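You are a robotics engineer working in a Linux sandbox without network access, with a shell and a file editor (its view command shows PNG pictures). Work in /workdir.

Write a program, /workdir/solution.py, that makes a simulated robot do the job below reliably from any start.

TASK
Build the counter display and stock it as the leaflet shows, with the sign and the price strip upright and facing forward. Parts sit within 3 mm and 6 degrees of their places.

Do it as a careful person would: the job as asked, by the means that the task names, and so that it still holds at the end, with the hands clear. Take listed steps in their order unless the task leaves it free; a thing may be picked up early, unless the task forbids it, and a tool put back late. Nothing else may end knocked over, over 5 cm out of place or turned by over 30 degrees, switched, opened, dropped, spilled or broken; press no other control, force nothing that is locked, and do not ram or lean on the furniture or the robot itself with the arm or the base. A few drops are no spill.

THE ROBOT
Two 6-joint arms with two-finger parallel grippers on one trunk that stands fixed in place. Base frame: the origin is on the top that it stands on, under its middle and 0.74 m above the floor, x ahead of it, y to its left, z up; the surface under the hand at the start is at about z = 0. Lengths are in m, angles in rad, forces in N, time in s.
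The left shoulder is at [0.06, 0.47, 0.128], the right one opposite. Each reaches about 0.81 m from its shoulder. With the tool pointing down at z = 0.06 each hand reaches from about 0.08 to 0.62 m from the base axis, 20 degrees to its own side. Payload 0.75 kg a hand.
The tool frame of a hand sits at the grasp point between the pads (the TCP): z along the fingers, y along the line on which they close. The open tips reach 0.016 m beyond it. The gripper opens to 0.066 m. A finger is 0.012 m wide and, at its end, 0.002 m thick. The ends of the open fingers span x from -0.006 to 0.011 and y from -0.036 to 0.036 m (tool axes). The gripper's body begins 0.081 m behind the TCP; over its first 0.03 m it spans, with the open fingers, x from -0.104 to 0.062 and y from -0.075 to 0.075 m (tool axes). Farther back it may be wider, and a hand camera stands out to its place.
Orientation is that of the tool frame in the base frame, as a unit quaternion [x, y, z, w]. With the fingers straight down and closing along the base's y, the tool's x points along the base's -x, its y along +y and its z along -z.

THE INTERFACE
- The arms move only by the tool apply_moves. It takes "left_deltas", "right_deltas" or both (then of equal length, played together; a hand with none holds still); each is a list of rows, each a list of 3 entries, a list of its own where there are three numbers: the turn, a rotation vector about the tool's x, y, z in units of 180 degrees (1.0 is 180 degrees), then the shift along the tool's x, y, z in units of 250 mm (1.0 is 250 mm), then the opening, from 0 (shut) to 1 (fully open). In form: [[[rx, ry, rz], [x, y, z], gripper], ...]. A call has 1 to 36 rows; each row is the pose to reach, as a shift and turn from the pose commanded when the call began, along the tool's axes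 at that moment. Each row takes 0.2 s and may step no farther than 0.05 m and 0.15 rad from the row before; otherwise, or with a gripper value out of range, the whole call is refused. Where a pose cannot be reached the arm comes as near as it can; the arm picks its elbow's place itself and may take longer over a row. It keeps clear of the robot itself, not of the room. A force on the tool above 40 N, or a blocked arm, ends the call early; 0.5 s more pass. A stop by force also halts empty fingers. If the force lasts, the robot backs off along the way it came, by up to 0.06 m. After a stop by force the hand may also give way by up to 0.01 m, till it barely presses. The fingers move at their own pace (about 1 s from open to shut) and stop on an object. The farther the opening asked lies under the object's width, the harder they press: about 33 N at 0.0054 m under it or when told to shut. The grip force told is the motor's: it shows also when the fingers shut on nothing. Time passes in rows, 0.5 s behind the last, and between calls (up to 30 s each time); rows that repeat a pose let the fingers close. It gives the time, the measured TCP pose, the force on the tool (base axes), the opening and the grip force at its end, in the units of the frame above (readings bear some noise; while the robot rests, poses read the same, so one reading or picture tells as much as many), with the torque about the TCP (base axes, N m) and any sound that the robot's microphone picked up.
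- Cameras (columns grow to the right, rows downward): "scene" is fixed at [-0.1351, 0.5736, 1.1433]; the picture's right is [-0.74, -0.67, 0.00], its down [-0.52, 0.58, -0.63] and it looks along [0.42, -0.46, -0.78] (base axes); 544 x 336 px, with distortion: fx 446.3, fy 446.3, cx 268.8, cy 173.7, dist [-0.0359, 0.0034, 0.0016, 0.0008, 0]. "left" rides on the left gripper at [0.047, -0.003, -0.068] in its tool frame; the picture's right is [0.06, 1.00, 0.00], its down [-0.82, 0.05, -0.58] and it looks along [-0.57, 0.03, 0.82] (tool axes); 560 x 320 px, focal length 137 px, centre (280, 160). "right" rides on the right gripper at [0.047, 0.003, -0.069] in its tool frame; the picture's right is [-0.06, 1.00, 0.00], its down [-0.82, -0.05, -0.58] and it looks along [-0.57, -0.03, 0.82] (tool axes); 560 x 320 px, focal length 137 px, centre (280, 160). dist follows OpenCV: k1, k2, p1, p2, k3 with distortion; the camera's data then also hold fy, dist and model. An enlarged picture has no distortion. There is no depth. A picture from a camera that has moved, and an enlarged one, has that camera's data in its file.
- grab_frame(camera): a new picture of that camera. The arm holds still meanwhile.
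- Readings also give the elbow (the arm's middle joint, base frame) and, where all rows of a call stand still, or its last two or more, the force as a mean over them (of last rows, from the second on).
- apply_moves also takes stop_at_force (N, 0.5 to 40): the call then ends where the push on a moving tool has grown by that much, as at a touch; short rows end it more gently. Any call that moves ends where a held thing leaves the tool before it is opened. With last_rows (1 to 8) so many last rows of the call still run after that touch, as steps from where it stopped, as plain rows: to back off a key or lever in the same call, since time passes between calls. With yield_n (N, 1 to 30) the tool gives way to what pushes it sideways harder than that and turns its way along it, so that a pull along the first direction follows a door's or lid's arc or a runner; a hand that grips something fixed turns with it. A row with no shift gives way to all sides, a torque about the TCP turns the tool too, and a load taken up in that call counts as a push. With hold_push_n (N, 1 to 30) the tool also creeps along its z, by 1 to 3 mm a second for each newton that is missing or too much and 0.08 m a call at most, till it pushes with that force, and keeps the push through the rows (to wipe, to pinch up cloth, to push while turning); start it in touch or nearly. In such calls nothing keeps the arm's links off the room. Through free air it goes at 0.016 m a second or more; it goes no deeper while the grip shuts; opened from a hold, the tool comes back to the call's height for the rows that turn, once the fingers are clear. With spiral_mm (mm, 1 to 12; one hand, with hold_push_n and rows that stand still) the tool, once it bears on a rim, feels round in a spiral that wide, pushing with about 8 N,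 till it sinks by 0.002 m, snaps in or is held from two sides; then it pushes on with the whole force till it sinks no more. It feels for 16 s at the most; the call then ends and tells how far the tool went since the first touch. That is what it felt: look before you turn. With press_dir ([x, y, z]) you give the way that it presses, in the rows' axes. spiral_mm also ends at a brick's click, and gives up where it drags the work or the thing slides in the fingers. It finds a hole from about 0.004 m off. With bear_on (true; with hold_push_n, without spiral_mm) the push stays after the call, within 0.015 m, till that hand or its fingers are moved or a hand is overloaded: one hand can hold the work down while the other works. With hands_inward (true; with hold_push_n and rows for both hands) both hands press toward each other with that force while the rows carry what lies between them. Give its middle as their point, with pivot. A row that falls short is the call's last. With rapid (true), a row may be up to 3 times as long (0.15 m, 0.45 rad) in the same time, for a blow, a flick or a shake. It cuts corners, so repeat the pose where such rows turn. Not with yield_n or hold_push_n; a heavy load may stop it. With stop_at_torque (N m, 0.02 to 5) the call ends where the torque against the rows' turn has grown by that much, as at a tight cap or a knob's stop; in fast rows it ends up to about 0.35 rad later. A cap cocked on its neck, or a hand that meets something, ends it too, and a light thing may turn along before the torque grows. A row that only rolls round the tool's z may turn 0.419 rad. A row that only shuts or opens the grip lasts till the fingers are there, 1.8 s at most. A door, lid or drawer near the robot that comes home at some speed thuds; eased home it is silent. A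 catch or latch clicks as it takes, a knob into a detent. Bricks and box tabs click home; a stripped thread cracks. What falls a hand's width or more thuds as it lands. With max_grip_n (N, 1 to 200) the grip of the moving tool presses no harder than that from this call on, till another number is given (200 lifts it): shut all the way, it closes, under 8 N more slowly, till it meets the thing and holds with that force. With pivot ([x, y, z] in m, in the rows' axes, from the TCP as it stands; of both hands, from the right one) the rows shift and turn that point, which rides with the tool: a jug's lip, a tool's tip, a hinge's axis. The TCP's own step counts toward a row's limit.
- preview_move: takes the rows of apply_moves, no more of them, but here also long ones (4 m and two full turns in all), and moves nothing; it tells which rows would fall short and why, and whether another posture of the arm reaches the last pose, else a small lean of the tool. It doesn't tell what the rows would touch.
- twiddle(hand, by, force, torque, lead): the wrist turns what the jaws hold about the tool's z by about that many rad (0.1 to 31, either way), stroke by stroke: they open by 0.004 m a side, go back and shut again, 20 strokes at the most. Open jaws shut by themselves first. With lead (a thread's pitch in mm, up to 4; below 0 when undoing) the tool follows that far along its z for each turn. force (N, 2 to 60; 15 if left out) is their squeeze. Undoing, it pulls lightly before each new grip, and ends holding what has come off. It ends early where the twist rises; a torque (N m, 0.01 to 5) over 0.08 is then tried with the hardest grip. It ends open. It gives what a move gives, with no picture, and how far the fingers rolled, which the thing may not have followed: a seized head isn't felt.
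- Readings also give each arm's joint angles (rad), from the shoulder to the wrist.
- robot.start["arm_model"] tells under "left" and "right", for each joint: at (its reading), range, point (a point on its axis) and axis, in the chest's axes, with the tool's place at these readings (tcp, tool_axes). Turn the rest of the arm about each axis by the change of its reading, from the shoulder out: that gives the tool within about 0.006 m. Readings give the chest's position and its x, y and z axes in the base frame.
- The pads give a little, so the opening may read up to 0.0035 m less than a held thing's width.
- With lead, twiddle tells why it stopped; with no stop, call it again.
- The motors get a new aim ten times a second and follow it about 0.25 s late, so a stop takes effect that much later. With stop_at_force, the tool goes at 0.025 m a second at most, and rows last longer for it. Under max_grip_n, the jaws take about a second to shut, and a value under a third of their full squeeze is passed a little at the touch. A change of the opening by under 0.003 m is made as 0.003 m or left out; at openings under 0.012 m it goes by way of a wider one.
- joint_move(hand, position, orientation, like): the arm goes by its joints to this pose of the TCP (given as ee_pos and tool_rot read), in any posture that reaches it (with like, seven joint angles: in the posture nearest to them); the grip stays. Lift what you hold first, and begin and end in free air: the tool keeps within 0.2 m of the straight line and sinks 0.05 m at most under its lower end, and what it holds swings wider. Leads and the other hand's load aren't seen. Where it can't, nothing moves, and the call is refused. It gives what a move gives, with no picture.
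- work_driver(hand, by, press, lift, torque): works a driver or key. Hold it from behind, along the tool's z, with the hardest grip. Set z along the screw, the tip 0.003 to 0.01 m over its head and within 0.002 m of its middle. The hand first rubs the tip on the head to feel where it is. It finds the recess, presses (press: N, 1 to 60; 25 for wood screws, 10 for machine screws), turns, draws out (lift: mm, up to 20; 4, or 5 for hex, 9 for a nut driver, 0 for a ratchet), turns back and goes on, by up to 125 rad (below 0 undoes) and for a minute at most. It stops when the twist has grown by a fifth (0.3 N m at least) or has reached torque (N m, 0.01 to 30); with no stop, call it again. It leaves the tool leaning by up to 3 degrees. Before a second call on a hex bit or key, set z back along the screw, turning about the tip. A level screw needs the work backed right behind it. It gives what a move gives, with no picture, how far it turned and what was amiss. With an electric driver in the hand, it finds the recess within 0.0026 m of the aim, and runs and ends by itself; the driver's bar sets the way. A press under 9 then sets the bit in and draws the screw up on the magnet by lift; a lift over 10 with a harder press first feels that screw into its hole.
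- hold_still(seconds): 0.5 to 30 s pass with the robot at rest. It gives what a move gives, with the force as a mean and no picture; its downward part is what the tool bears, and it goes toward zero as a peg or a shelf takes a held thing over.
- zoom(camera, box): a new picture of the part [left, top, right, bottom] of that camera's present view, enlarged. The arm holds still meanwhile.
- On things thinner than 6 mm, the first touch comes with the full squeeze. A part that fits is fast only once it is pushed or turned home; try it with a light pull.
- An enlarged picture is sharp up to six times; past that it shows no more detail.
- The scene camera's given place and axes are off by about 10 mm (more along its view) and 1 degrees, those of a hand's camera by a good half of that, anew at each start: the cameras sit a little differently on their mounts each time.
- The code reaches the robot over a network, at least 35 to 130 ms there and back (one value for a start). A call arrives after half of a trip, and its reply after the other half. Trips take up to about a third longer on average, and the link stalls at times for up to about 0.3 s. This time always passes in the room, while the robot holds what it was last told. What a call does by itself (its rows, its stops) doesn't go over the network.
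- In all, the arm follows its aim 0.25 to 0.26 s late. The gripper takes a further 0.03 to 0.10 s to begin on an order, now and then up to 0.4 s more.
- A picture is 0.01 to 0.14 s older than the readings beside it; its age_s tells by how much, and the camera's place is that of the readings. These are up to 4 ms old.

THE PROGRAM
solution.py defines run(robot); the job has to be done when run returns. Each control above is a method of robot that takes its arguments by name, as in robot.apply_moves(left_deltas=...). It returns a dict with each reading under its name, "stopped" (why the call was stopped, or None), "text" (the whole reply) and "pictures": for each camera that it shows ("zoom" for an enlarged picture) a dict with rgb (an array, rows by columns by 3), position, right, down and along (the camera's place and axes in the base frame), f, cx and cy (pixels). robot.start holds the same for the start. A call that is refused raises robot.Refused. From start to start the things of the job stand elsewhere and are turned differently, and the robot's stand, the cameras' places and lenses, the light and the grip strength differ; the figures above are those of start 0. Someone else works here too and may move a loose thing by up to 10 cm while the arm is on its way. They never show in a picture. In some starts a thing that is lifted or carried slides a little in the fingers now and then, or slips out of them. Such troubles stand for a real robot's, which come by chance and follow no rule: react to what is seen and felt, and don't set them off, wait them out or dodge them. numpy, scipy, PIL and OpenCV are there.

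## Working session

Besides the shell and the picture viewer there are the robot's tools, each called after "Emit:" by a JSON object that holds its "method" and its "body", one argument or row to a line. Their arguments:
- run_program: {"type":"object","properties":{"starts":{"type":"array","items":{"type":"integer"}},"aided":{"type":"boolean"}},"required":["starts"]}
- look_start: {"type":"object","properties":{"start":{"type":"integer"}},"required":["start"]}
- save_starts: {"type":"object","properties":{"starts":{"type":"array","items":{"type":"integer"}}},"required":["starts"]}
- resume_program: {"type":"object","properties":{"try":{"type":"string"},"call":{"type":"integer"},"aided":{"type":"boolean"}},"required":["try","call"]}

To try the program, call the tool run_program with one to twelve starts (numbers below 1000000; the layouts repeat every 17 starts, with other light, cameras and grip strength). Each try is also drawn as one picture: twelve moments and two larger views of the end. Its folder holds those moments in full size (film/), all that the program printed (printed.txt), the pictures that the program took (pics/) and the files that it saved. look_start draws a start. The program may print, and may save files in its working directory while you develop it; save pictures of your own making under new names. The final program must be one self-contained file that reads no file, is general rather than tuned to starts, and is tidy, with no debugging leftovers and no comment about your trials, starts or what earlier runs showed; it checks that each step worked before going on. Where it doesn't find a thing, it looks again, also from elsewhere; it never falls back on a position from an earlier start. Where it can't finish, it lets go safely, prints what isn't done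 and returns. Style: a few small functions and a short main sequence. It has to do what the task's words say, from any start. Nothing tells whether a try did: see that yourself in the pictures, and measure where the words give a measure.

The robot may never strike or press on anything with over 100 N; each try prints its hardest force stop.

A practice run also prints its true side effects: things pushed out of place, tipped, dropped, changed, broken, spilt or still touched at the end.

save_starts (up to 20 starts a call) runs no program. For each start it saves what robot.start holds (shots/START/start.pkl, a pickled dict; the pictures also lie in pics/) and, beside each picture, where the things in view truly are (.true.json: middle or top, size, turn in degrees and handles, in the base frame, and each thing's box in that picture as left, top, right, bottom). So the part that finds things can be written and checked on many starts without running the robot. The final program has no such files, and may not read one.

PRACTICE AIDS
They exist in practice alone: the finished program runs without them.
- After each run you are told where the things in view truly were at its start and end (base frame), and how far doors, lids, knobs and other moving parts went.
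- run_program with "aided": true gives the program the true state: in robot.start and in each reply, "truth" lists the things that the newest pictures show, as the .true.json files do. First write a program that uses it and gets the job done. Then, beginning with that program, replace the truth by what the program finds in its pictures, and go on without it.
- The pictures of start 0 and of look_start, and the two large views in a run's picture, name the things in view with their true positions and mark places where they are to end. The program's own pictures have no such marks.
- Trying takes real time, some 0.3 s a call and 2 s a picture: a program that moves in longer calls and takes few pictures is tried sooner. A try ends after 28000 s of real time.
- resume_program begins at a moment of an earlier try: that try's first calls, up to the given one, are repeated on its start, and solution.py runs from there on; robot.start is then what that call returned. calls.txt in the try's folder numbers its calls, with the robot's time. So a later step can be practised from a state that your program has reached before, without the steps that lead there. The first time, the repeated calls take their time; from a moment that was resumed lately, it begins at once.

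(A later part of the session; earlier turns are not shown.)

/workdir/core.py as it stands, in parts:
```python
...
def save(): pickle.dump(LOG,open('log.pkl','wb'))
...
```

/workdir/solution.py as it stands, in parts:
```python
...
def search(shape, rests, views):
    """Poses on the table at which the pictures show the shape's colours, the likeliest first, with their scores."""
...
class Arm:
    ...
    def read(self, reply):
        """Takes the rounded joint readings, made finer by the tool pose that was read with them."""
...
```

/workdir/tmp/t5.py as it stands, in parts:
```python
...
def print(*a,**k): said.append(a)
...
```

Emit:
{"method": "run_program", "body": {
  "starts": [154,155,156,157,158,159,160,161,162,163,164,165]
}}

```text
start 154: the program ran to its end; ended at 1853 s after 1051 calls; force stops 0; side effects: none; picture: runs/037_start154/film.png
truly, at the start (base frame, m): stepped side middle [0.351, 0.211, 0.076], turned 0.0 degrees; stepped side middle [0.421, 0.211, 0.076], turned 0.0 degrees; blue header sign middle [0.491, 0.215, 0.047], turned -90.0 degrees; yellow price strip middle [0.291, 0.215, 0.022], turned -90.0 degrees; white step board middle [0.235, -0.365, 0.007], turned 113.0 degrees; green step board middle [0.381, -0.353, 0.007], turned -102.0 degrees; red balm jar middle [0.189, -0.093, 0.017], turned -31.0 degrees; sealed spray middle [0.475, -0.444, 0.039], turned 137.0 degrees; orange balm jar middle [0.517, 0.035, 0.017], turned 65.0 degrees; sealed spray middle [0.515, -0.029, 0.039], turned 50.0 degrees; teal balm jar middle [0.518, -0.101, 0.017], turned -139.0 degrees; sealed spray middle [0.487, -0.371, 0.039], turned -63.0 degrees; purple balm jar middle [0.488, -0.239, 0.017], turned -109.0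 degrees; sealed spray middle [0.37, -0.515, 0.039], turned -171.0 degrees; blue coupling middle [0.361, -0.762, 0.008], turned 90.0 degrees; black plug middle [0.471, -0.765, 0.007], turned 90.0 degrees
truly, at the end (base frame, m): stepped side middle [0.378, -0.176, 0.078], turned -90.0 degrees; stepped side middle [0.378, 0.034, 0.078], turned -90.0 degrees; blue header sign middle [0.427, -0.071, 0.153], turned -90.0 degrees; yellow price strip middle [0.302, -0.072, 0.024], turned -90.0 degrees; white step board middle [0.343, -0.071, 0.049], turned -90.0 degrees; green step board middle [0.392, -0.07, 0.089], turned -90.0 degrees; red balm jar middle [0.343, 0.004, 0.064], turned 50.0 degrees; sealed spray middle [0.392, -0.095, 0.126], turned -71.0 degrees; orange balm jar middle [0.343, -0.046, 0.064], turned 153.0 degrees; sealed spray middle [0.392, 0.005, 0.126], turned 28.0 degrees; teal balm jar middle [0.343, -0.095, 0.064], turned -119.0 degrees; sealed spray middle [0.392, -0.045, 0.126], turned 67.0 degrees; purple balm jar middle [0.344, -0.145, 0.064], turned -149.0 degrees; sealed spray middle [0.393, -0.145, 0.126], turned 28.0 degrees; green crossbar middle [0.386, 0.58, 0.008], turned -86.0 degrees; spindle middle [0.486, 0.55, 0.048], turned 90.0 degrees

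start 155: the program ran to its end; ended at 1493 s after 929 calls; force stops 0; side effects: none; picture: runs/037_start155/film.png
truly, at the start (base frame, m): stepped side middle [0.301, 0.311, 0.076], turned 0.0 degrees; stepped side middle [0.371, 0.311, 0.076], turned 0.0 degrees; blue header sign middle [0.441, 0.315, 0.047], turned -90.0 degrees; yellow price strip middle [0.241, 0.315, 0.022], turned -90.0 degrees; white step board middle [0.254, -0.292, 0.007], turned -98.0 degrees; green step board middle [0.362, -0.247, 0.007], turned -93.0 degrees; red balm jar middle [0.053, -0.268, 0.017], turned 117.0 degrees; sealed spray middle [0.558, -0.013, 0.039], turned 83.0 degrees; orange balm jar middle [0.36, -0.47, 0.017], turned 11.0 degrees; sealed spray middle [0.429, -0.397, 0.039], turned 155.0 degrees; teal balm jar middle [0.086, -0.163, 0.017], turned 97.0 degrees; sealed spray middle [0.151, -0.045, 0.039], turned -164.0 degrees; purple balm jar middle [0.451, -0.216, 0.017], turned 5.0 degrees; sealed spray middle [0.481, 0.037, 0.039], turned -147.0 degrees; display plinth middle [0.316, 0.03, 0.01], turned -90.0 degrees; display leaflet middle [0.594, -0.275, 0.133], turned -89.0 degrees
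truly, at the end (base frame, m): stepped side middle [0.328, -0.074, 0.078], turned -90.0 degrees; stepped side middle [0.328, 0.136, 0.078], turned -90.0 degrees; blue header sign middle [0.378, 0.03, 0.153], turned -90.0 degrees; yellow price strip middle [0.253, 0.031, 0.024], turned -90.0 degrees; white step board middle [0.293, 0.031, 0.049], turned -90.0 degrees; green step board middle [0.343, 0.031, 0.089], turned -90.0 degrees; red balm jar middle [0.293, 0.107, 0.064], turned -23.0 degrees; sealed spray middle [0.342, 0.006, 0.126], turned 176.0 degrees; orange balm jar middle [0.293, 0.057, 0.064], turned -140.0 degrees; sealed spray middle [0.344, -0.044, 0.126], turned -56.0 degrees; teal balm jar middle [0.294, 0.006, 0.064], turned -62.0 degrees; sealed spray middle [0.344, 0.107, 0.126], turned 116.0 degrees; purple balm jar middle [0.294, -0.043, 0.064], turned 44.0 degrees; sealed spray middle [0.344, 0.055, 0.126], turned -7.0 degrees; spindle middle [0.436, 0.65, 0.048], turned 90.0 degrees; blue coupling middle [0.311, -0.662, 0.008], turned 90.0 degrees

start 156: the program ran to its end; ended at 1676 s after 990 calls; force stops 0; side effects: none; picture: runs/037_start156/film.png
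truly, at the start (base frame, m): stepped side middle [0.251, 0.361, 0.076], turned 0.0 degrees; stepped side middle [0.321, 0.361, 0.076], turned 0.0 degrees; blue header sign middle [0.391, 0.365, 0.047], turned -90.0 degrees; yellow price strip middle [0.191, 0.365, 0.022], turned -90.0 degrees; white step board middle [0.04, -0.195, 0.007], turned 101.0 degrees; green step board middle [0.256, -0.2, 0.007], turned -88.0 degrees; red balm jar middle [0.389, -0.008, 0.017], turned 35.0 degrees; sealed spray middle [0.396, 0.182, 0.039], turned -56.0 degrees; orange balm jar middle [0.409, 0.061, 0.017], turned 157.0 degrees; sealed spray middle [0.149, -0.137, 0.039], turned 172.0 degrees; teal balm jar middle [0.376, -0.287, 0.017], turned -30.0 degrees; sealed spray middle [0.381, -0.391, 0.039], turned -71.0 degrees; purple balm jar middle [0.249, -0.374, 0.017], turned -151.0 degrees; sealed spray middle [0.171, -0.214, 0.039], turned -34.0 degrees; display plinth middle [0.266, 0.08, 0.01], turned -90.0 degrees; display leaflet middle [0.533, -0.223, 0.133], turned -90.0 degrees
truly, at the end (base frame, m): stepped side middle [0.278, -0.024, 0.078], turned -90.0 degrees; stepped side middle [0.278, 0.185, 0.078], turned -90.0 degrees; blue header sign middle [0.328, 0.08, 0.153], turned -90.0 degrees; yellow price strip middle [0.203, 0.079, 0.024], turned -90.0 degrees; white step board middle [0.243, 0.08, 0.049], turned 90.0 degrees; green step board middle [0.293, 0.081, 0.089], turned -90.0 degrees; red balm jar middle [0.244, 0.155, 0.064], turned 56.0 degrees; sealed spray middle [0.293, 0.157, 0.126], turned 73.0 degrees; orange balm jar middle [0.243, 0.105, 0.064], turned -34.0 degrees; sealed spray middle [0.293, 0.107, 0.126], turned 33.0 degrees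; teal balm jar middle [0.243, 0.055, 0.064], turned 121.0 degrees; sealed spray middle [0.293, 0.007, 0.126], turned 69.0 degrees; purple balm jar middle [0.244, 0.005, 0.064], turned 58.0 degrees; sealed spray middle [0.293, 0.057, 0.126], turned -173.0 degrees; blue coupling middle [0.261, -0.612, 0.008], turned 90.0 degrees; black plug middle [0.371, -0.615, 0.007], turned 90.0 degrees

start 157: the program ran to its end; ended at 1641 s after 1015 calls; force stops 0; side effects: none; picture: runs/037_start157/film.png
truly, at the start (base frame, m): stepped side middle [0.351, 0.211, 0.076], turned 0.0 degrees; stepped side middle [0.421, 0.211, 0.076], turned 0.0 degrees; blue header sign middle [0.491, 0.215, 0.047], turned -90.0 degrees; yellow price strip middle [0.291, 0.215, 0.022], turned -90.0 degrees; white step board middle [0.221, -0.371, 0.007], turned 118.0 degrees; green step board middle [0.35, -0.35, 0.007], turned -89.0 degrees; red balm jar middle [0.497, -0.102, 0.017], turned 94.0 degrees; sealed spray middle [0.462, -0.315, 0.039], turned -71.0 degrees; orange balm jar middle [0.561, 0.075, 0.017], turned -52.0 degrees; sealed spray middle [0.162, -0.171, 0.039], turned 55.0 degrees; teal balm jar middle [0.476, -0.537, 0.017], turned 114.0 degrees; sealed spray middle [0.465, -0.372, 0.039], turned 14.0 degrees; purple balm jar middle [0.487, -0.237, 0.017], turned 168.0 degrees; sealed spray middle [0.48, -0.428, 0.039], turned -142.0 degrees; display plinth middle [0.366, -0.07, 0.01], turned -90.0 degrees; display leaflet middle [0.631, -0.42, 0.133], turned -90.0 degrees
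truly, at the end (base frame, m): stepped side middle [0.378, -0.174, 0.078], turned -90.0 degrees; stepped side middle [0.377, 0.036, 0.078], turned -90.0 degrees; blue header sign middle [0.427, -0.069, 0.153], turned -90.0 degrees; yellow price strip middle [0.302, -0.07, 0.024], turned -90.0 degrees; white step board middle [0.342, -0.069, 0.049], turned -90.0 degrees; green step board middle [0.392, -0.069, 0.089], turned -90.0 degrees; red balm jar middle [0.343, 0.006, 0.064], turned 17.0 degrees; sealed spray middle [0.393, -0.044, 0.126], turned -29.0 degrees; orange balm jar middle [0.343, -0.044, 0.064], turned 11.0 degrees; sealed spray middle [0.392, 0.007, 0.126], turned -172.0 degrees; teal balm jar middle [0.342, -0.093, 0.064], turned -119.0 degrees; sealed spray middle [0.393, -0.093, 0.126], turned 157.0 degrees; purple balm jar middle [0.343, -0.144, 0.064], turned 141.0 degrees; sealed spray middle [0.393, -0.144, 0.126], turned -9.0 degrees; green crossbar middle [0.386, 0.58, 0.008], turned -86.0 degrees; spindle middle [0.486, 0.55, 0.048], turned 90.0 degrees

start 158: the program ran to its end; ended at 1794 s after 1002 calls; force stops 0; side effects: none; picture: runs/037_start158/film.png
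truly, at the start (base frame, m): stepped side middle [0.301, 0.311, 0.076], turned 0.0 degrees; stepped side middle [0.371, 0.311, 0.076], turned 0.0 degrees; blue header sign middle [0.441, 0.315, 0.047], turned -90.0 degrees; yellow price strip middle [0.241, 0.315, 0.022], turned -90.0 degrees; white step board middle [0.228, -0.301, 0.007], turned -77.0 degrees; green step board middle [0.329, -0.25, 0.007], turned -85.0 degrees; red balm jar middle [0.386, -0.445, 0.017], turned 161.0 degrees; sealed spray middle [0.099, 0.021, 0.039], turned 112.0 degrees; orange balm jar middle [0.509, 0.109, 0.017], turned -7.0 degrees; sealed spray middle [0.453, -0.071, 0.039], turned -133.0 degrees; teal balm jar middle [0.129, -0.262, 0.017], turned -40.0 degrees; sealed spray middle [0.487, 0.045, 0.039], turned 16.0 degrees; purple balm jar middle [0.404, -0.266, 0.017], turned -166.0 degrees; sealed spray middle [0.586, 0.053, 0.039], turned -62.0 degrees; display plinth middle [0.316, 0.03, 0.01], turned -90.0 degrees; display leaflet middle [0.549, -0.329, 0.133], turned -88.0 degrees
truly, at the end (base frame, m): stepped side middle [0.328, -0.075, 0.078], turned -90.0 degrees; stepped side middle [0.328, 0.135, 0.078], turned -90.0 degrees; blue header sign middle [0.378, 0.03, 0.153], turned -90.0 degrees; yellow price strip middle [0.252, 0.029, 0.024], turned -90.0 degrees; white step board middle [0.293, 0.031, 0.049], turned 90.0 degrees; green step board middle [0.342, 0.03, 0.089], turned -90.0 degrees; red balm jar middle [0.293, 0.107, 0.064], turned -90.0 degrees; sealed spray middle [0.341, 0.105, 0.126], turned -134.0 degrees; orange balm jar middle [0.294, 0.056, 0.064], turned 109.0 degrees; sealed spray middle [0.343, -0.045, 0.126], turned -171.0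 degrees; teal balm jar middle [0.293, 0.007, 0.064], turned 163.0 degrees; sealed spray middle [0.341, 0.056, 0.126], turned 148.0 degrees; purple balm jar middle [0.293, -0.043, 0.064], turned -112.0 degrees; sealed spray middle [0.342, 0.004, 0.126], turned 11.0 degrees; spindle middle [0.436, 0.65, 0.048], turned 90.0 degrees; green crossbar middle [0.336, 0.68, 0.008], turned -86.0 degrees
Trouble: the white board is not where it was

start 159: the program ran to its end; ended at 1923 s after 1086 calls; force stops 0; side effects: none; picture: runs/037_start159/film.png
truly, at the start (base frame, m): stepped side middle [0.301, 0.261, 0.076], turned 0.0 degrees; stepped side middle [0.371, 0.261, 0.076], turned 0.0 degrees; blue header sign middle [0.441, 0.265, 0.047], turned -90.0 degrees; yellow price strip middle [0.241, 0.265, 0.022], turned -90.0 degrees; white step board middle [0.217, -0.313, 0.007], turned -84.0 degrees; green step board middle [0.299, -0.329, 0.007], turned -91.0 degrees; red balm jar middle [0.137, -0.053, 0.017], turned 162.0 degrees; orange balm jar middle [0.058, -0.214, 0.017], turned -100.0 degrees; sealed spray middle [0.538, -0.096, 0.039], turned 143.0 degrees; teal balm jar middle [0.435, -0.134, 0.017], turned 154.0 degrees; sealed spray middle [0.356, -0.347, 0.039], turned -4.0 degrees; purple balm jar middle [0.383, -0.248, 0.017], turned -169.0 degrees; sealed spray middle [0.362, -0.437, 0.039], turned 20.0 degrees; display plinth middle [0.316, -0.02, 0.01], turned -90.0 degrees; display leaflet middle [0.593, -0.349, 0.133], turned -91.0 degrees
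truly, at the end (base frame, m): stepped side middle [0.327, -0.127, 0.078], turned -90.0 degrees; stepped side middle [0.327, 0.083, 0.078], turned -90.0 degrees; blue header sign middle [0.377, -0.022, 0.153], turned -90.0 degrees; yellow price strip middle [0.251, -0.024, 0.024], turned -90.0 degrees; white step board middle [0.291, -0.022, 0.049], turned 90.0 degrees; green step board middle [0.342, -0.022, 0.089], turned -90.0 degrees; red balm jar middle [0.292, 0.054, 0.064], turned 64.0 degrees; sealed spray middle [0.342, 0.003, 0.126], turned 15.0 degrees; orange balm jar middle [0.292, 0.004, 0.064], turned 100.0 degrees; sealed spray middle [0.341, 0.053, 0.126], turned 34.0 degrees; teal balm jar middle [0.292, -0.046, 0.064], turned 74.0 degrees; sealed spray middle [0.342, -0.046, 0.126], turned 176.0 degrees; purple balm jar middle [0.292, -0.096, 0.064], turned 131.0 degrees; sealed spray middle [0.342, -0.097, 0.126], turned -174.0 degrees; spindle middle [0.436, 0.6, 0.048], turned 90.0 degrees; green crossbar middle [0.336, 0.63, 0.008], turned -86.0 degrees
Trouble: the right arm was stopped: stopped in row 7 (right hand): the held thing left the tool; the commanded pose is now the measured one

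start 160: the program ran to its end; ended at 1591 s after 938 calls; force stops 0; side effects: none; picture: runs/037_start160/film.png
truly, at the start (base frame, m): stepped side middle [0.351, 0.311, 0.076], turned 0.0 degrees; stepped side middle [0.421, 0.311, 0.076], turned 0.0 degrees; blue header sign middle [0.491, 0.315, 0.047], turned -90.0 degrees; yellow price strip middle [0.291, 0.315, 0.022], turned -90.0 degrees; white step board middle [0.137, -0.221, 0.007], turned 65.0 degrees; green step board middle [0.374, -0.309, 0.007], turned -88.0 degrees; red balm jar middle [0.528, -0.024, 0.017], turned 6.0 degrees; sealed spray middle [0.577, 0.051, 0.039], turned -166.0 degrees; orange balm jar middle [0.506, 0.11, 0.017], turned 113.0 degrees; sealed spray middle [0.442, -0.227, 0.039], turned -39.0 degrees; teal balm jar middle [0.455, -0.342, 0.017], turned 174.0 degrees; sealed spray middle [0.156, -0.025, 0.039], turned -103.0 degrees; purple balm jar middle [0.489, -0.166, 0.017], turned -21.0 degrees; sealed spray middle [0.455, -0.286, 0.039], turned -20.0 degrees; display plinth middle [0.366, 0.03, 0.01], turned -90.0 degrees; display leaflet middle [0.646, -0.293, 0.133], turned -89.0 degrees
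truly, at the end (base frame, m): stepped side middle [0.378, -0.075, 0.078], turned -90.0 degrees; stepped side middle [0.378, 0.135, 0.078], turned -90.0 degrees; blue header sign middle [0.428, 0.029, 0.153], turned -90.0 degrees; yellow price strip middle [0.303, 0.031, 0.024], turned -90.0 degrees; white step board middle [0.343, 0.03, 0.049], turned -90.0 degrees; green step board middle [0.392, 0.03, 0.089], turned -90.0 degrees; red balm jar middle [0.344, 0.105, 0.064], turned -89.0 degrees; sealed spray middle [0.393, 0.054, 0.126], turned -77.0 degrees; orange balm jar middle [0.344, 0.054, 0.064], turned -117.0 degrees; sealed spray middle [0.392, 0.005, 0.126], turned 12.0 degrees; teal balm jar middle [0.344, 0.006, 0.064], turned -97.0 degrees; sealed spray middle [0.392, 0.104, 0.126], turned 6.0 degrees; purple balm jar middle [0.343, -0.044, 0.064], turned -71.0 degrees; sealed spray middle [0.392, -0.046, 0.126], turned 130.0 degrees; blue coupling middle [0.361, -0.662, 0.008], turned 90.0 degrees; spindle middle [0.486, 0.65, 0.048], turned 90.0 degrees

start 161: the program ran to its end; ended at 1656 s after 976 calls; force stops 0; side effects: none; picture: runs/037_start161/film.png
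truly, at the start (base frame, m): stepped side middle [0.301, 0.361, 0.076], turned 0.0 degrees; stepped side middle [0.371, 0.361, 0.076], turned 0.0 degrees; blue header sign middle [0.441, 0.365, 0.047], turned -90.0 degrees; yellow price strip middle [0.241, 0.365, 0.022], turned -90.0 degrees; white step board middle [0.124, -0.186, 0.007], turned -38.0 degrees; green step board middle [0.291, -0.21, 0.007], turned -92.0 degrees; red balm jar middle [0.26, -0.368, 0.017], turned -171.0 degrees; sealed spray middle [0.575, 0.062, 0.039], turned 120.0 degrees; orange balm jar middle [0.493, 0.018, 0.017], turned -79.0 degrees; sealed spray middle [0.451, 0.14, 0.039], turned -108.0 degrees; teal balm jar middle [0.355, -0.379, 0.017], turned -12.0 degrees; sealed spray middle [0.422, -0.133, 0.039], turned -179.0 degrees; purple balm jar middle [0.141, 0.129, 0.017], turned -138.0 degrees; sealed spray middle [0.452, -0.336, 0.039], turned 27.0 degrees; black plug middle [0.421, -0.615, 0.007], turned 90.0 degrees; blue coupling middle [0.311, -0.612, 0.008], turned 90.0 degrees
truly, at the end (base frame, m): stepped side middle [0.327, -0.024, 0.078], turned -90.0 degrees; stepped side middle [0.328, 0.186, 0.078], turned -90.0 degrees; blue header sign middle [0.377, 0.081, 0.153], turned -90.0 degrees; yellow price strip middle [0.252, 0.081, 0.024], turned -90.0 degrees; white step board middle [0.292, 0.081, 0.049], turned -90.0 degrees; green step board middle [0.342, 0.08, 0.089], turned 90.0 degrees; red balm jar middle [0.293, 0.155, 0.064], turned 5.0 degrees; sealed spray middle [0.342, 0.105, 0.126], turned -123.0 degrees; orange balm jar middle [0.293, 0.105, 0.064], turned -123.0 degrees; sealed spray middle [0.343, 0.156, 0.126], turned -1.0 degrees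; teal balm jar middle [0.293, 0.056, 0.064], turned -175.0 degrees; sealed spray middle [0.342, 0.055, 0.126], turned -141.0 degrees; purple balm jar middle [0.291, 0.006, 0.064], turned 9.0 degrees; sealed spray middle [0.342, 0.006, 0.126], turned 154.0 degrees; blue coupling middle [0.311, -0.612, 0.008], turned 90.0 degrees; black plug middle [0.421, -0.615, 0.007], turned 90.0 degrees

start 162: the program ran to its end; ended at 1802 s after 1081 calls; force stops 0; side effects: none; picture: runs/037_start162/film.png
truly, at the start (base frame, m): stepped side middle [0.351, 0.261, 0.076], turned 0.0 degrees; stepped side middle [0.421, 0.261, 0.076], turned 0.0 degrees; blue header sign middle [0.491, 0.265, 0.047], turned -90.0 degrees; yellow price strip middle [0.291, 0.265, 0.022], turned -90.0 degrees; white step board middle [0.161, -0.248, 0.007], turned -81.0 degrees; green step board middle [0.349, -0.309, 0.007], turned -88.0 degrees; red balm jar middle [0.431, -0.349, 0.017], turned 49.0 degrees; sealed spray middle [0.235, 0.108, 0.039], turned 70.0 degrees; orange balm jar middle [0.483, -0.084, 0.017], turned -64.0 degrees; sealed spray middle [0.253, -0.195, 0.039], turned -111.0 degrees; teal balm jar middle [0.428, -0.265, 0.017], turned -175.0 degrees; sealed spray middle [0.583, -0.048, 0.039], turned 110.0 degrees; purple balm jar middle [0.495, 0.043, 0.017], turned 90.0 degrees; sealed spray middle [0.495, -0.266, 0.039], turned 52.0 degrees; display plinth middle [0.366, -0.02, 0.01], turned -90.0 degrees; display leaflet middle [0.637, -0.32, 0.133], turned -90.0 degrees
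truly, at the end (base frame, m): stepped side middle [0.378, -0.126, 0.078], turned -90.0 degrees; stepped side middle [0.377, 0.084, 0.078], turned -90.0 degrees; blue header sign middle [0.427, -0.022, 0.153], turned -90.0 degrees; yellow price strip middle [0.302, -0.022, 0.024], turned -90.0 degrees; white step board middle [0.343, -0.021, 0.049], turned -90.0 degrees; green step board middle [0.393, -0.021, 0.089], turned -90.0 degrees; red balm jar middle [0.343, 0.055, 0.064], turned -174.0 degrees; sealed spray middle [0.392, 0.053, 0.126], turned 168.0 degrees; orange balm jar middle [0.343, 0.005, 0.064], turned 90.0 degrees; sealed spray middle [0.393, -0.047, 0.126], turned 6.0 degrees; teal balm jar middle [0.343, -0.047, 0.064], turned -137.0 degrees; sealed spray middle [0.393, 0.003, 0.126], turned -162.0 degrees; purple balm jar middle [0.344, -0.096, 0.064], turned -174.0 degrees; sealed spray middle [0.393, -0.097, 0.126], turned 109.0 degrees; green crossbar middle [0.386, 0.63, 0.008], turned -86.0 degrees; spindle middle [0.486, 0.6, 0.048], turned 90.0 degrees
Trouble: the right arm was stopped: stopped in row 8 (right hand): the held thing left the tool; the commanded pose is now the measured one

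start 163: the program ran to its end; ended at 1720 s after 1002 calls; force stops 0; side effects: none; picture: runs/037_start163/film.png
truly, at the start (base frame, m): stepped side middle [0.301, 0.261, 0.076], turned 0.0 degrees; stepped side middle [0.371, 0.261, 0.076], turned 0.0 degrees; blue header sign middle [0.441, 0.265, 0.047], turned -90.0 degrees; yellow price strip middle [0.241, 0.265, 0.022], turned -90.0 degrees; white step board middle [0.07, -0.284, 0.007], turned 129.0 degrees; green step board middle [0.286, -0.331, 0.007], turned -94.0 degrees; red balm jar middle [0.364, -0.34, 0.017], turned -98.0 degrees; sealed spray middle [0.452, 0.062, 0.039], turned 11.0 degrees; orange balm jar middle [0.124, -0.015, 0.017], turned -15.0 degrees; sealed spray middle [0.515, -0.054, 0.039], turned -19.0 degrees; teal balm jar middle [0.32, -0.504, 0.017], turned -33.0 degrees; sealed spray middle [0.182, -0.05, 0.039], turned -102.0 degrees; purple balm jar middle [0.445, -0.155, 0.017], turned 60.0 degrees; sealed spray middle [0.418, -0.225, 0.039], turned -84.0 degrees; display plinth middle [0.316, -0.02, 0.01], turned -90.0 degrees; display leaflet middle [0.597, -0.347, 0.133], turned -90.0 degrees
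truly, at the end (base frame, m): stepped side middle [0.328, -0.125, 0.078], turned -90.0 degrees; stepped side middle [0.328, 0.085, 0.078], turned -90.0 degrees; blue header sign middle [0.378, -0.02, 0.153], turned -90.0 degrees; yellow price strip middle [0.252, -0.021, 0.024], turned -90.0 degrees; white step board middle [0.292, -0.019, 0.049], turned -90.0 degrees; green step board middle [0.343, -0.019, 0.089], turned -90.0 degrees; red balm jar middle [0.292, 0.057, 0.064], turned 102.0 degrees; sealed spray middle [0.343, 0.055, 0.126], turned 92.0 degrees; orange balm jar middle [0.292, 0.006, 0.064], turned -114.0 degrees; sealed spray middle [0.343, -0.044, 0.126], turned -30.0 degrees; teal balm jar middle [0.292, -0.043, 0.064], turned 169.0 degrees; sealed spray middle [0.343, 0.007, 0.126], turned 176.0 degrees; purple balm jar middle [0.293, -0.094, 0.064], turned 8.0 degrees; sealed spray middle [0.343, -0.095, 0.126], turned -116.0 degrees; spindle middle [0.436, 0.6, 0.048], turned 90.0 degrees; green crossbar middle [0.336, 0.63, 0.008], turned -86.0 degrees

start 164: the program ran to its end; ended at 1603 s after 980 calls; force stops 0; side effects: none; picture: runs/037_start164/film.png
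truly, at the start (base frame, m): stepped side middle [0.301, 0.361, 0.076], turned 0.0 degrees; stepped side middle [0.371, 0.361, 0.076], turned 0.0 degrees; blue header sign middle [0.441, 0.365, 0.047], turned -90.0 degrees; yellow price strip middle [0.241, 0.365, 0.022], turned -90.0 degrees; white step board middle [0.138, -0.184, 0.007], turned -127.0 degrees; green step board middle [0.306, -0.2, 0.007], turned -88.0 degrees; red balm jar middle [0.405, -0.127, 0.017], turned 107.0 degrees; sealed spray middle [0.376, -0.206, 0.039], turned -143.0 degrees; orange balm jar middle [0.101, 0.066, 0.017], turned 148.0 degrees; sealed spray middle [0.509, 0.174, 0.039], turned 100.0 degrees; teal balm jar middle [0.377, -0.28, 0.017], turned 174.0 degrees; sealed spray middle [0.473, 0.105, 0.039], turned -152.0 degrees; purple balm jar middle [0.215, -0.348, 0.017], turned -74.0 degrees; sealed spray middle [0.43, -0.245, 0.039], turned 89.0 degrees; display plinth middle [0.316, 0.08, 0.01], turned -90.0 degrees; display leaflet middle [0.559, -0.206, 0.133], turned -90.0 degrees
truly, at the end (base frame, m): stepped side middle [0.328, -0.024, 0.078], turned -90.0 degrees; stepped side middle [0.328, 0.186, 0.078], turned -90.0 degrees; blue header sign middle [0.378, 0.081, 0.153], turned -90.0 degrees; yellow price strip middle [0.252, 0.081, 0.024], turned -90.0 degrees; white step board middle [0.292, 0.081, 0.049], turned 90.0 degrees; green step board middle [0.343, 0.081, 0.089], turned 90.0 degrees; red balm jar middle [0.291, 0.157, 0.064], turned 140.0 degrees; sealed spray middle [0.343, 0.057, 0.126], turned -60.0 degrees; orange balm jar middle [0.292, 0.107, 0.064], turned -68.0 degrees; sealed spray middle [0.343, 0.155, 0.126], turned -177.0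 degrees; teal balm jar middle [0.292, 0.056, 0.064], turned -52.0 degrees; sealed spray middle [0.344, 0.107, 0.126], turned -10.0 degrees; purple balm jar middle [0.293, 0.007, 0.064], turned 139.0 degrees; sealed spray middle [0.343, 0.007, 0.126], turned -147.0 degrees; blue coupling middle [0.311, -0.612, 0.008], turned 90.0 degrees; spindle middle [0.436, 0.7, 0.048], turned 90.0 degrees
Trouble: the white board is not where it was

start 165: the program ran to its end; ended at 1855 s after 1084 calls; force stops 0; side effects: none; picture: runs/037_start165/film.png
truly, at the start (base frame, m): stepped side middle [0.301, 0.261, 0.076], turned 0.0 degrees; stepped side middle [0.371, 0.261, 0.076], turned 0.0 degrees; blue header sign middle [0.441, 0.265, 0.047], turned -90.0 degrees; yellow price strip middle [0.241, 0.265, 0.022], turned -90.0 degrees; white step board middle [0.095, -0.174, 0.007], turned 77.0 degrees; green step board middle [0.306, -0.29, 0.007], turned -87.0 degrees; red balm jar middle [0.405, -0.389, 0.017], turned -2.0 degrees; sealed spray middle [0.498, 0.007, 0.039], turned -83.0 degrees; orange balm jar middle [0.191, 0.058, 0.017], turned -101.0 degrees; sealed spray middle [0.563, 0.033, 0.039], turned 151.0 degrees; teal balm jar middle [0.441, -0.459, 0.017], turned -75.0 degrees; sealed spray middle [0.441, -0.009, 0.039], turned -76.0 degrees; purple balm jar middle [0.43, -0.276, 0.017], turned -15.0 degrees; sealed spray middle [0.227, -0.405, 0.039], turned 69.0 degrees; display plinth middle [0.316, -0.02, 0.01], turned -90.0 degrees; display leaflet middle [0.585, -0.29, 0.133], turned -89.0 degrees
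truly, at the end (base frame, m): stepped side middle [0.329, -0.126, 0.078], turned -89.0 degrees; stepped side middle [0.327, 0.084, 0.078], turned -89.0 degrees; blue header sign middle [0.378, -0.022, 0.153], turned -89.0 degrees; yellow price strip middle [0.253, -0.022, 0.024], turned -90.0 degrees; white step board middle [0.293, -0.021, 0.049], turned -89.0 degrees; green step board middle [0.343, -0.021, 0.089], turned -89.0 degrees; red balm jar middle [0.293, 0.055, 0.064], turned 150.0 degrees; sealed spray middle [0.344, -0.046, 0.126], turned 4.0 degrees; orange balm jar middle [0.293, 0.005, 0.064], turned -174.0 degrees; sealed spray middle [0.344, 0.005, 0.126], turned -141.0 degrees; teal balm jar middle [0.294, -0.045, 0.064], turned 31.0 degrees; sealed spray middle [0.343, 0.055, 0.126], turned -72.0 degrees; purple balm jar middle [0.295, -0.096, 0.064], turned 35.0 degrees; sealed spray middle [0.344, -0.095, 0.126], turned -73.0 degrees; spindle middle [0.436, 0.6, 0.048], turned 90.0 degrees; green crossbar middle [0.336, 0.63, 0.008], turned -86.0 degrees
Trouble: the right arm was stopped: stopped in row 7 (right hand): the held thing left the tool; the commanded pose is now the measured one
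```

```bash
cd /workdir; cmp solution.py runs/037_start154/solution.py && echo same; cat runs/037_start159/printed.txt; ls runs/037_start159 runs/037_start159/film; cat > tmp/t12.py <<'E'
import numpy as np
# true end places (mm): sides, sign, strip, white, green, red, orange, teal, purple, 4 sprays; yaw of the display
D={
154:[(378,-176),(378,34),(427,-71),(302,-72),(343,-71),(392,-70),(343,4),(343,-46),(343,-95),(344,-145),(392,-95),(392,5),(392,-45),(393,-145)],
155:[(328,-74),(328,136),(378,30),(253,31),(293,31),(343,31),(293,107),(293,57),(294,6),(294,-43),(342,6),(344,-44),(344,107),(344,55)],
156:[(278,-24),(278,185),(328,80),(203,79),(243,80),(293,81),(244,155),(243,105),(243,55),(244,5),(293,157),(293,107),(293,7),(293,57)],
157:[(378,-174),(377,36),(427,-69),(302,-70),(342,-69),(392,-69),(343,6),(343,-44),(342,-93),(343,-144),(393,-44),(392,7),(393,-93),(393,-144)],
158:[(328,-75),(328,135),(378,30),(252,29),(293,31),(342,30),(293,107),(294,56),(293,7),(293,-43),(341,105),(343,-45),(341,56),(342,4)],
159:[(327,-127),(327,83),(377,-22),(251,-24),(291,-22),(342,-22),(292,54),(292,4),(292,-46),(292,-96),(342,3),(341,53),(342,-46),(342,-97)],
160:[(378,-75),(378,135),(428,29),(303,31),(343,30),(392,30),(344,105),(344,54),(344,6),(343,-44),(393,54),(392,5),(392,104),(392,-46)],
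161:[(327,-24),(328,186),(377,81),(252,81),(292,81),(342,80),(293,155),(293,105),(293,56),(291,6),(342,105),(343,156),(342,55),(342,6)],
162:[(378,-126),(377,84),(427,-22),(302,-22),(343,-21),(393,-21),(343,55),(343,5),(343,-47),(344,-96),(392,53),(393,-47),(393,3),(393,-97)],
163:[(328,-125),(328,85),(378,-20),(252,-21),(292,-19),(343,-19),(292,57),(292,6),(292,-43),(293,-94),(343,55),(343,-44),(343,7),(343,-95)],
164:[(328,-24),(328,186),(378,81),(252,81),(292,81),(343,81),(291,157),(292,107),(292,56),(293,7),(343,57),(343,155),(344,107),(343,7)],
165:[(329,-126),(327,84),(378,-22),(253,-22),(293,-21),(343,-21),(293,55),(293,5),(294,-45),(295,-96),(344,-46),(344,5),(343,55),(344,-95)]}
W=[75,25,-25,-75]
want=np.array([(0,-105),(0,105),(50,0),(-75,0),(-35,0),(15,0)]+[(-35,y) for y in W]+[(15,y) for y in W],float)
names='sideR sideL sign strip white green red orange teal purple s1 s2 s3 s4'.split()
for n,p in D.items():
    p=np.array(p[:10]+sorted(p[10:],key=lambda q:-q[1]),float)
    c=p[:2].mean(0); d=p[1]-p[0]; a=np.arctan2(-d[0],d[1]); R=np.array([[np.cos(a),-np.sin(a)],[np.sin(a),np.cos(a)]])
    e=np.linalg.norm((p-c)@R-want,axis=1); print(n,'worst %.1f mm'%e.max(),names[e.argmax()])
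E
python3 - < tmp/t12.py
python3 - <<'E'
from PIL import Image
import glob
ims=[]
for n in range(154,166):
    f=sorted(glob.glob('/workdir/runs/037_start%d/film/*'%n))
    f=[x for x in f if x.endswith(('.png','.jpg'))]
    if n==154: print(f)
    im=Image.open('/workdir/runs/037_start%d/film.png'%n).crop((960,400,1280,600)).resize((480,300),Image.LANCZOS); ims.append(im)
M=Image.new('RGB',(480*3,300*4))
for i,im in enumerate(ims): M.paste(im,(480*(i%3),300*(i//3)))
M.save('/workdir/tmp/ends037.png')
E
```

```text
same
Trouble: the right arm was stopped: stopped in row 7 (right hand): the held thing left the tool; the commanded pose is now the measured one
runs/037_start159:
calls.txt
film
film.png
pics
printed.txt
solution.py

runs/037_start159/film:
00_0s.png
01_62s.png
02_107s.png
03_183s.png
04_314s.png
05_438s.png
06_678s.png
07_884s.png
08_1089s.png
09_1360s.png
10_1590s.png
11_1923s.png
154 worst 1.4 mm strip
155 worst 1.4 mm purple
156 worst 1.5 mm strip
157 worst 1.3 mm teal
158 worst 2.2 mm s2
159 worst 2.2 mm strip
160 worst 1.4 mm orange
161 worst 1.2 mm orange
162 worst 1.4 mm red
163 worst 2.2 mm red
164 worst 2.2 mm red
165 worst 1.5 mm teal
['/workdir/runs/037_start154/film/00_0s.png', '/workdir/runs/037_start154/film/01_51s.png', '/workdir/runs/037_start154/film/02_103s.png', '/workdir/runs/037_start154/film/03_189s.png', '/workdir/runs/037_start154/film/04_301s.png', '/workdir/runs/037_start154/film/05_427s.png', '/workdir/runs/037_start154/film/06_605s.png', '/workdir/runs/037_start154/film/07_834s.png', '/workdir/runs/037_start154/film/08_1103s.png', '/workdir/runs/037_start154/film/09_1366s.png', '/workdir/runs/037_start154/film/10_1605s.png', '/workdir/runs/037_start154/film/11_1853s.png']
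```

View /workdir/tmp/ends037.png

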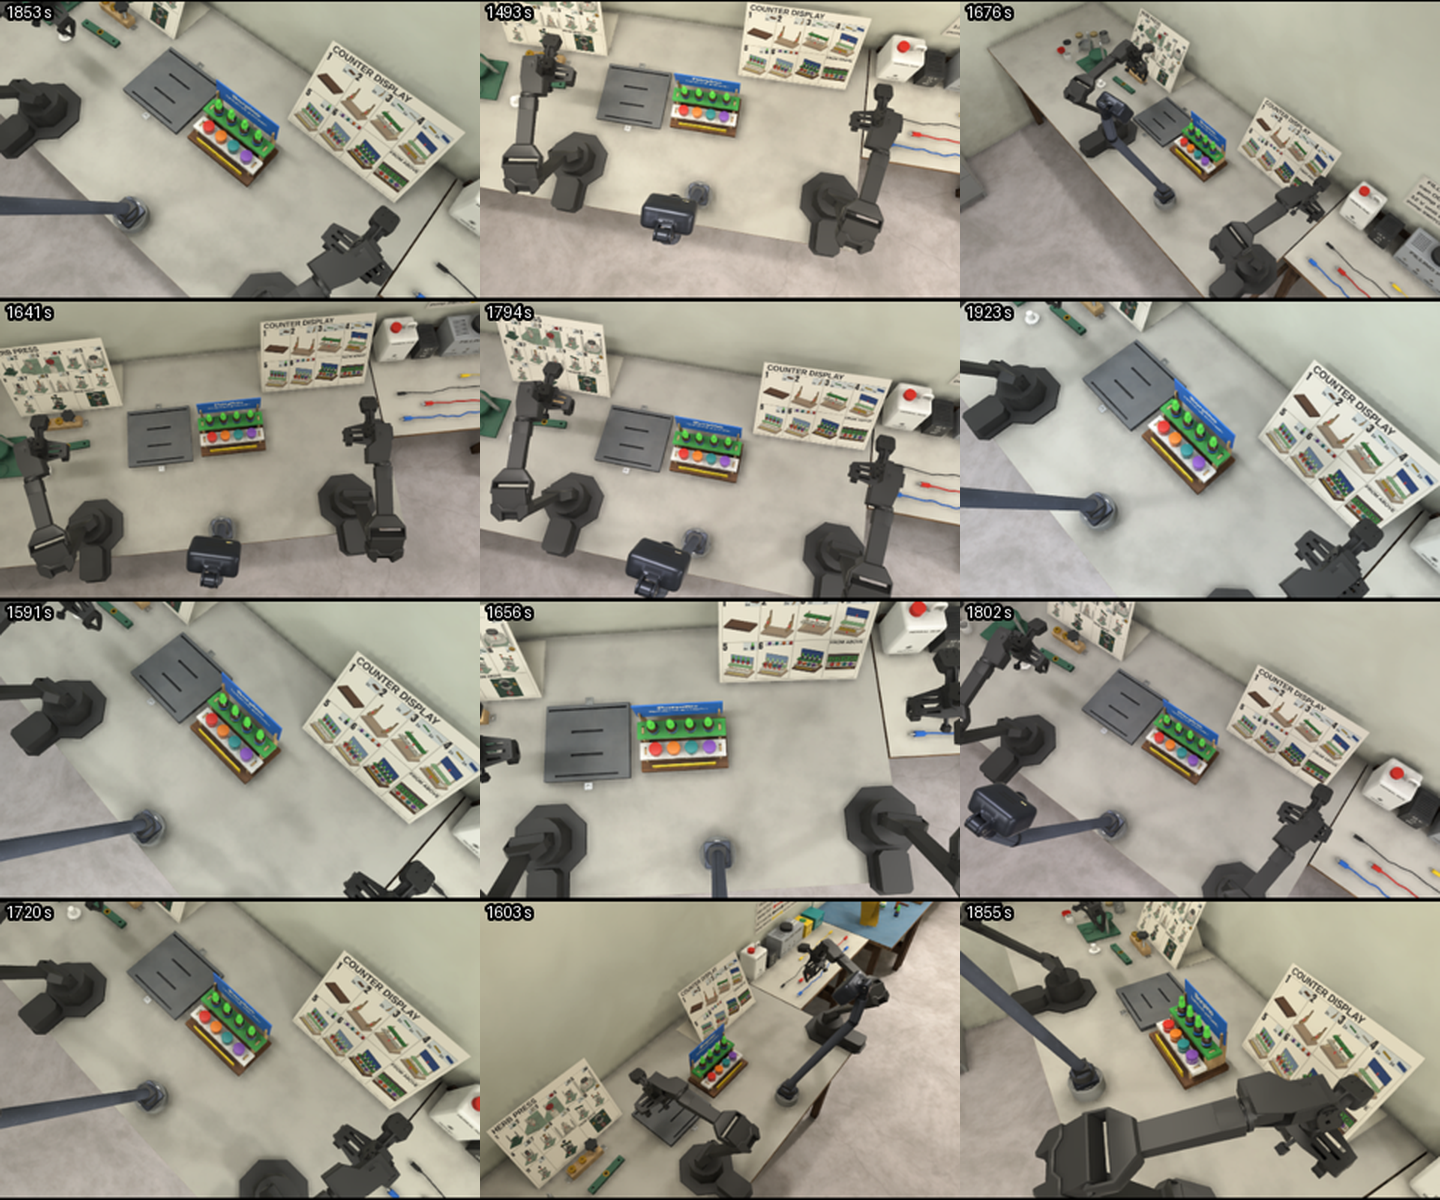

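```bash
cd /workdir; grep -n "#" solution.py | cut -c1-140; python3 - <<'E'
import ast,re
s=open('solution.py').read(); t=ast.parse(s)
names=[n.name for n in ast.walk(t) if isinstance(n,(ast.FunctionDef,ast.ClassDef))]+[x.id for n in t.body if isinstance(n,ast.Assign) for tg in n.targets for x in ast.walk(tg) if isinstance(x,ast.Name)]
print('unused:',[n for n in names if len(re.findall(r'\b%s\b'%n,s))<2])
print([l for l in s.splitlines() if re.search(r'\b(trial|truth|aided|practice|debug|TODO)\b',l)])
E
for n in 158 164 159 162 165; do echo $n; grep -n "hold_still" runs/037_start$n/calls.txt | wc -l; ls runs/037_start$n/film | tr '\n' ' '; echo; done; sed -n 1,5p runs/037_start159/calls.txt; grep -v "hold_still\|zoom\|apply_moves$\|joint_move$\|grab_frame" runs/037_start159/calls.txt | head
python3 - <<'E'
from PIL import Image
M=Image.new('RGB',(1280,1200))
for i,n in enumerate((158,164)): M.paste(Image.open('/workdir/runs/037_start%d/film.png'%n).crop((0,0,1280,600)),(0,600*i))
M.save('/workdir/tmp/moved037.png')
E
```

```text
32:# ---------------------------------------------------------------- poses (4 x 4 matrices)
78:# ---------------------------------------------------------------- shapes of the things (mm)
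172:# room to keep clear of: the rack, the camera's pole, the arms' feet, the next work places, the table before its survey
198:# ---------------------------------------------------------------- seeing
200:# hue (degrees) and its spread, least and most chroma, in white-balanced log colour
467:# ---------------------------------------------------------------- the arms
473:# how far the joints' zeros, the arm's base and the camera's mount may be off
692:# ---------------------------------------------------------------- the parts and how to hold them
798:# ---------------------------------------------------------------- moving about and looking
960:# ---------------------------------------------------------------- getting to know the table
1141:# ---------------------------------------------------------------- handling the parts
unused: []
[]
158
276
00_0s.png 01_39s.png 02_101s.png 03_158s.png 04_270s.png 05_406s.png 06_633s.png 07_879s.png 08_1085s.png 09_1280s.png 10_1585s.png 11_1794s.png 
164
269
00_0s.png 01_42s.png 02_82s.png 03_150s.png 04_226s.png 05_359s.png 06_500s.png 07_721s.png 08_959s.png 09_1190s.png 10_1399s.png 11_1603s.png 
159
292
00_0s.png 01_62s.png 02_107s.png 03_183s.png 04_314s.png 05_438s.png 06_678s.png 07_884s.png 08_1089s.png 09_1360s.png 10_1590s.png 11_1923s.png 
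162
300
00_0s.png 01_39s.png 02_98s.png 03_149s.png 04_274s.png 05_398s.png 06_653s.png 07_898s.png 08_1116s.png 09_1308s.png 10_1615s.png 11_1802s.png 
165
299
00_0s.png 01_42s.png 02_107s.png 03_162s.png 04_293s.png 05_414s.png 06_654s.png 07_895s.png 08_1113s.png 09_1307s.png 10_1626s.png 11_1855s.png 
1 1.3 s hold_still
2 1.4 s grab_frame
3 2.8 s hold_still
4 2.9 s grab_frame
5 4.3 s hold_still
```

View /workdir/tmp/moved037.png

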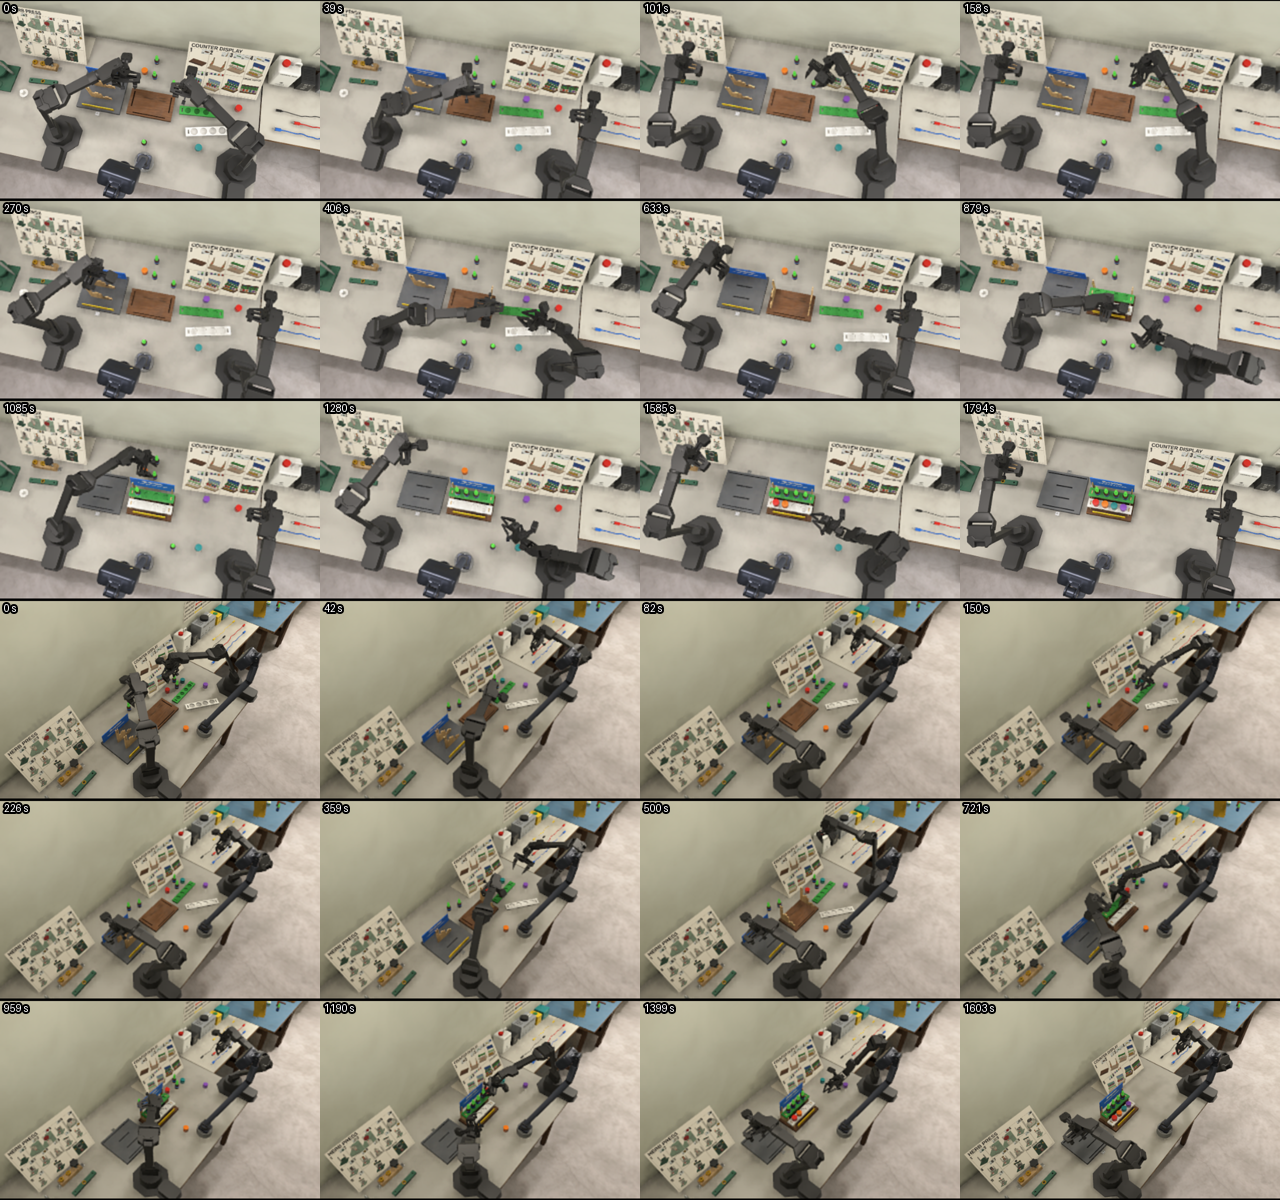

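```bash
cd /workdir; python3 - <<'E'
from PIL import Image
import glob,os
M=Image.new('RGB',(560*3,320*3))
for r,n in enumerate((159,162,165)):
    P=sorted(glob.glob('runs/037_start%d/pics/*.png'%n),key=lambda p:int(os.path.basename(p).split('_')[0]))
    kinds=[os.path.basename(p).split('_')[1][:-4] for p in P]
    ks=[i for i in range(50,len(P)-3) if kinds[i-1]=='zoom' and all(k!='zoom' for k in kinds[i:i+4]) and all(k=='zoom' for k in kinds[i-8:i])]
    print(n,[os.path.basename(P[k]) for k in ks])
    k=ks[-1]
    for c,j in enumerate((k-2,k-1,k+1)): M.paste(Image.open(P[j]).resize((560,320)),(560*c,320*r))
M.save('tmp/slips037.png')
E
```

```text
159 ['446_right.png']
162 []Traceback (most recent call last):
  File "<stdin>", line 9, in <module>
IndexError: list index out of range
```

View /workdir/tmp/slips037.png

```text
The path /workdir/tmp/slips037.png does not exist. Please provide a valid path.
```

```bash
cd /workdir; python3 - <<'E'
from PIL import Image
import glob,os
M=Image.new('RGB',(560*3,320*3))
for r,n in enumerate((159,162,165)):
    P=sorted(glob.glob('runs/037_start%d/pics/*.png'%n),key=lambda p:int(os.path.basename(p).split('_')[0]))
    kinds=[os.path.basename(p).split('_')[1][:-4] for p in P]
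    print(n,''.join(k[0] for k in kinds))
    ks=[i for i in range(1,len(P)-3) if kinds[i-1]=='zoom' and all(k!='zoom' for k in kinds[i:i+8])]
    print(n,[os.path.basename(P[k]) for k in ks])
    k=ks[-1]
    for c,j in enumerate((k-2,k-1,k+1)): M.paste(Image.open(P[j]).resize((560,320)),(560*c,320*r))
M.save('tmp/slips037.png')
E
```

```text
159 slrlrllllzzzzzrrrrrzzzzzrrrrrrrllllzzzzzzzzzzzzzzzzzzzzzzzzzzzzzzzzzzzzzzzzzzzzzzzzzzzzzzzzzzzzzzzzzzzzzzrrrrrrrllllzzzzzzzzzzzzzzzzzzzzzzzzzzzzzzzzzzzzzzzzzzzzzzzzzzzzzzzzzzzzzzzzzzzzzzzzzzzzzzzzzzzzzzzzzzzzzzzzzzzzzzzzzzzzzzzzzzzzzzzzzzzzzzzzzzzzzzzzzzzzzzzzzzzzzzzzzzzzzzzzzzzzzzzzzzzzzzzzzz
159 ['110_right.png', '446_right.png']
162 slrlrllllzzzzzrrrrzzzzzrrrrrrrllllzzzzzzzzzrrrrrrrllllzzzzzzzzzzzzzzzzzzzzzzzzzzzzzzzzzzzzzzzzzzzzzzzzzzzzzzzzzzzzzzzzzzzzzzzzzzzzzzzzzzzzzzzzzzzzzzzzzzzzzzzzzzzzzzzzzzzzzzzzzzzzzzzzzzzzzzzzzzzzzzzzzzzzzzzzzzzzzzzzzzzzzzzzzzzzzzzzzzzzzzzzzzzzzzzzzzzzzzzzzzzzzzzzzzzzzzzzzzzzzzzzzzzzzzzzzzzzzzzzzzzzzzzz
162 ['109_right.png', '217_right.png']
165 slrlrllllzzzzzrrrrrzzzzzrrrrrrrllllzzzzzzzzzzzzzzzzzzzzzzzzzzzzzzzzzzzzzzzzzzzzzzzzzzzzzzzzzzzzzzzzzzzzzzzzzzzzzzzzzzzzzzzzzzzzzzzzzzzzzzzzzzzzzzzzzzzzzzzzzzzzzzzzzzzzzzzzzzzzzzzzzzzzzzzzzzzzzzzzzzzzzzzzzzzzzzzzzzzzzzzzzzzzzzzzzzzzzzzzzzzzzzzzzzzzzzzzzzzzzzzzzzzzzzzzzzzzrrrrrrrllllzzzzzzzzzzzzzzzzzzz
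165 ['112_right.png', '1031_right.png']
```

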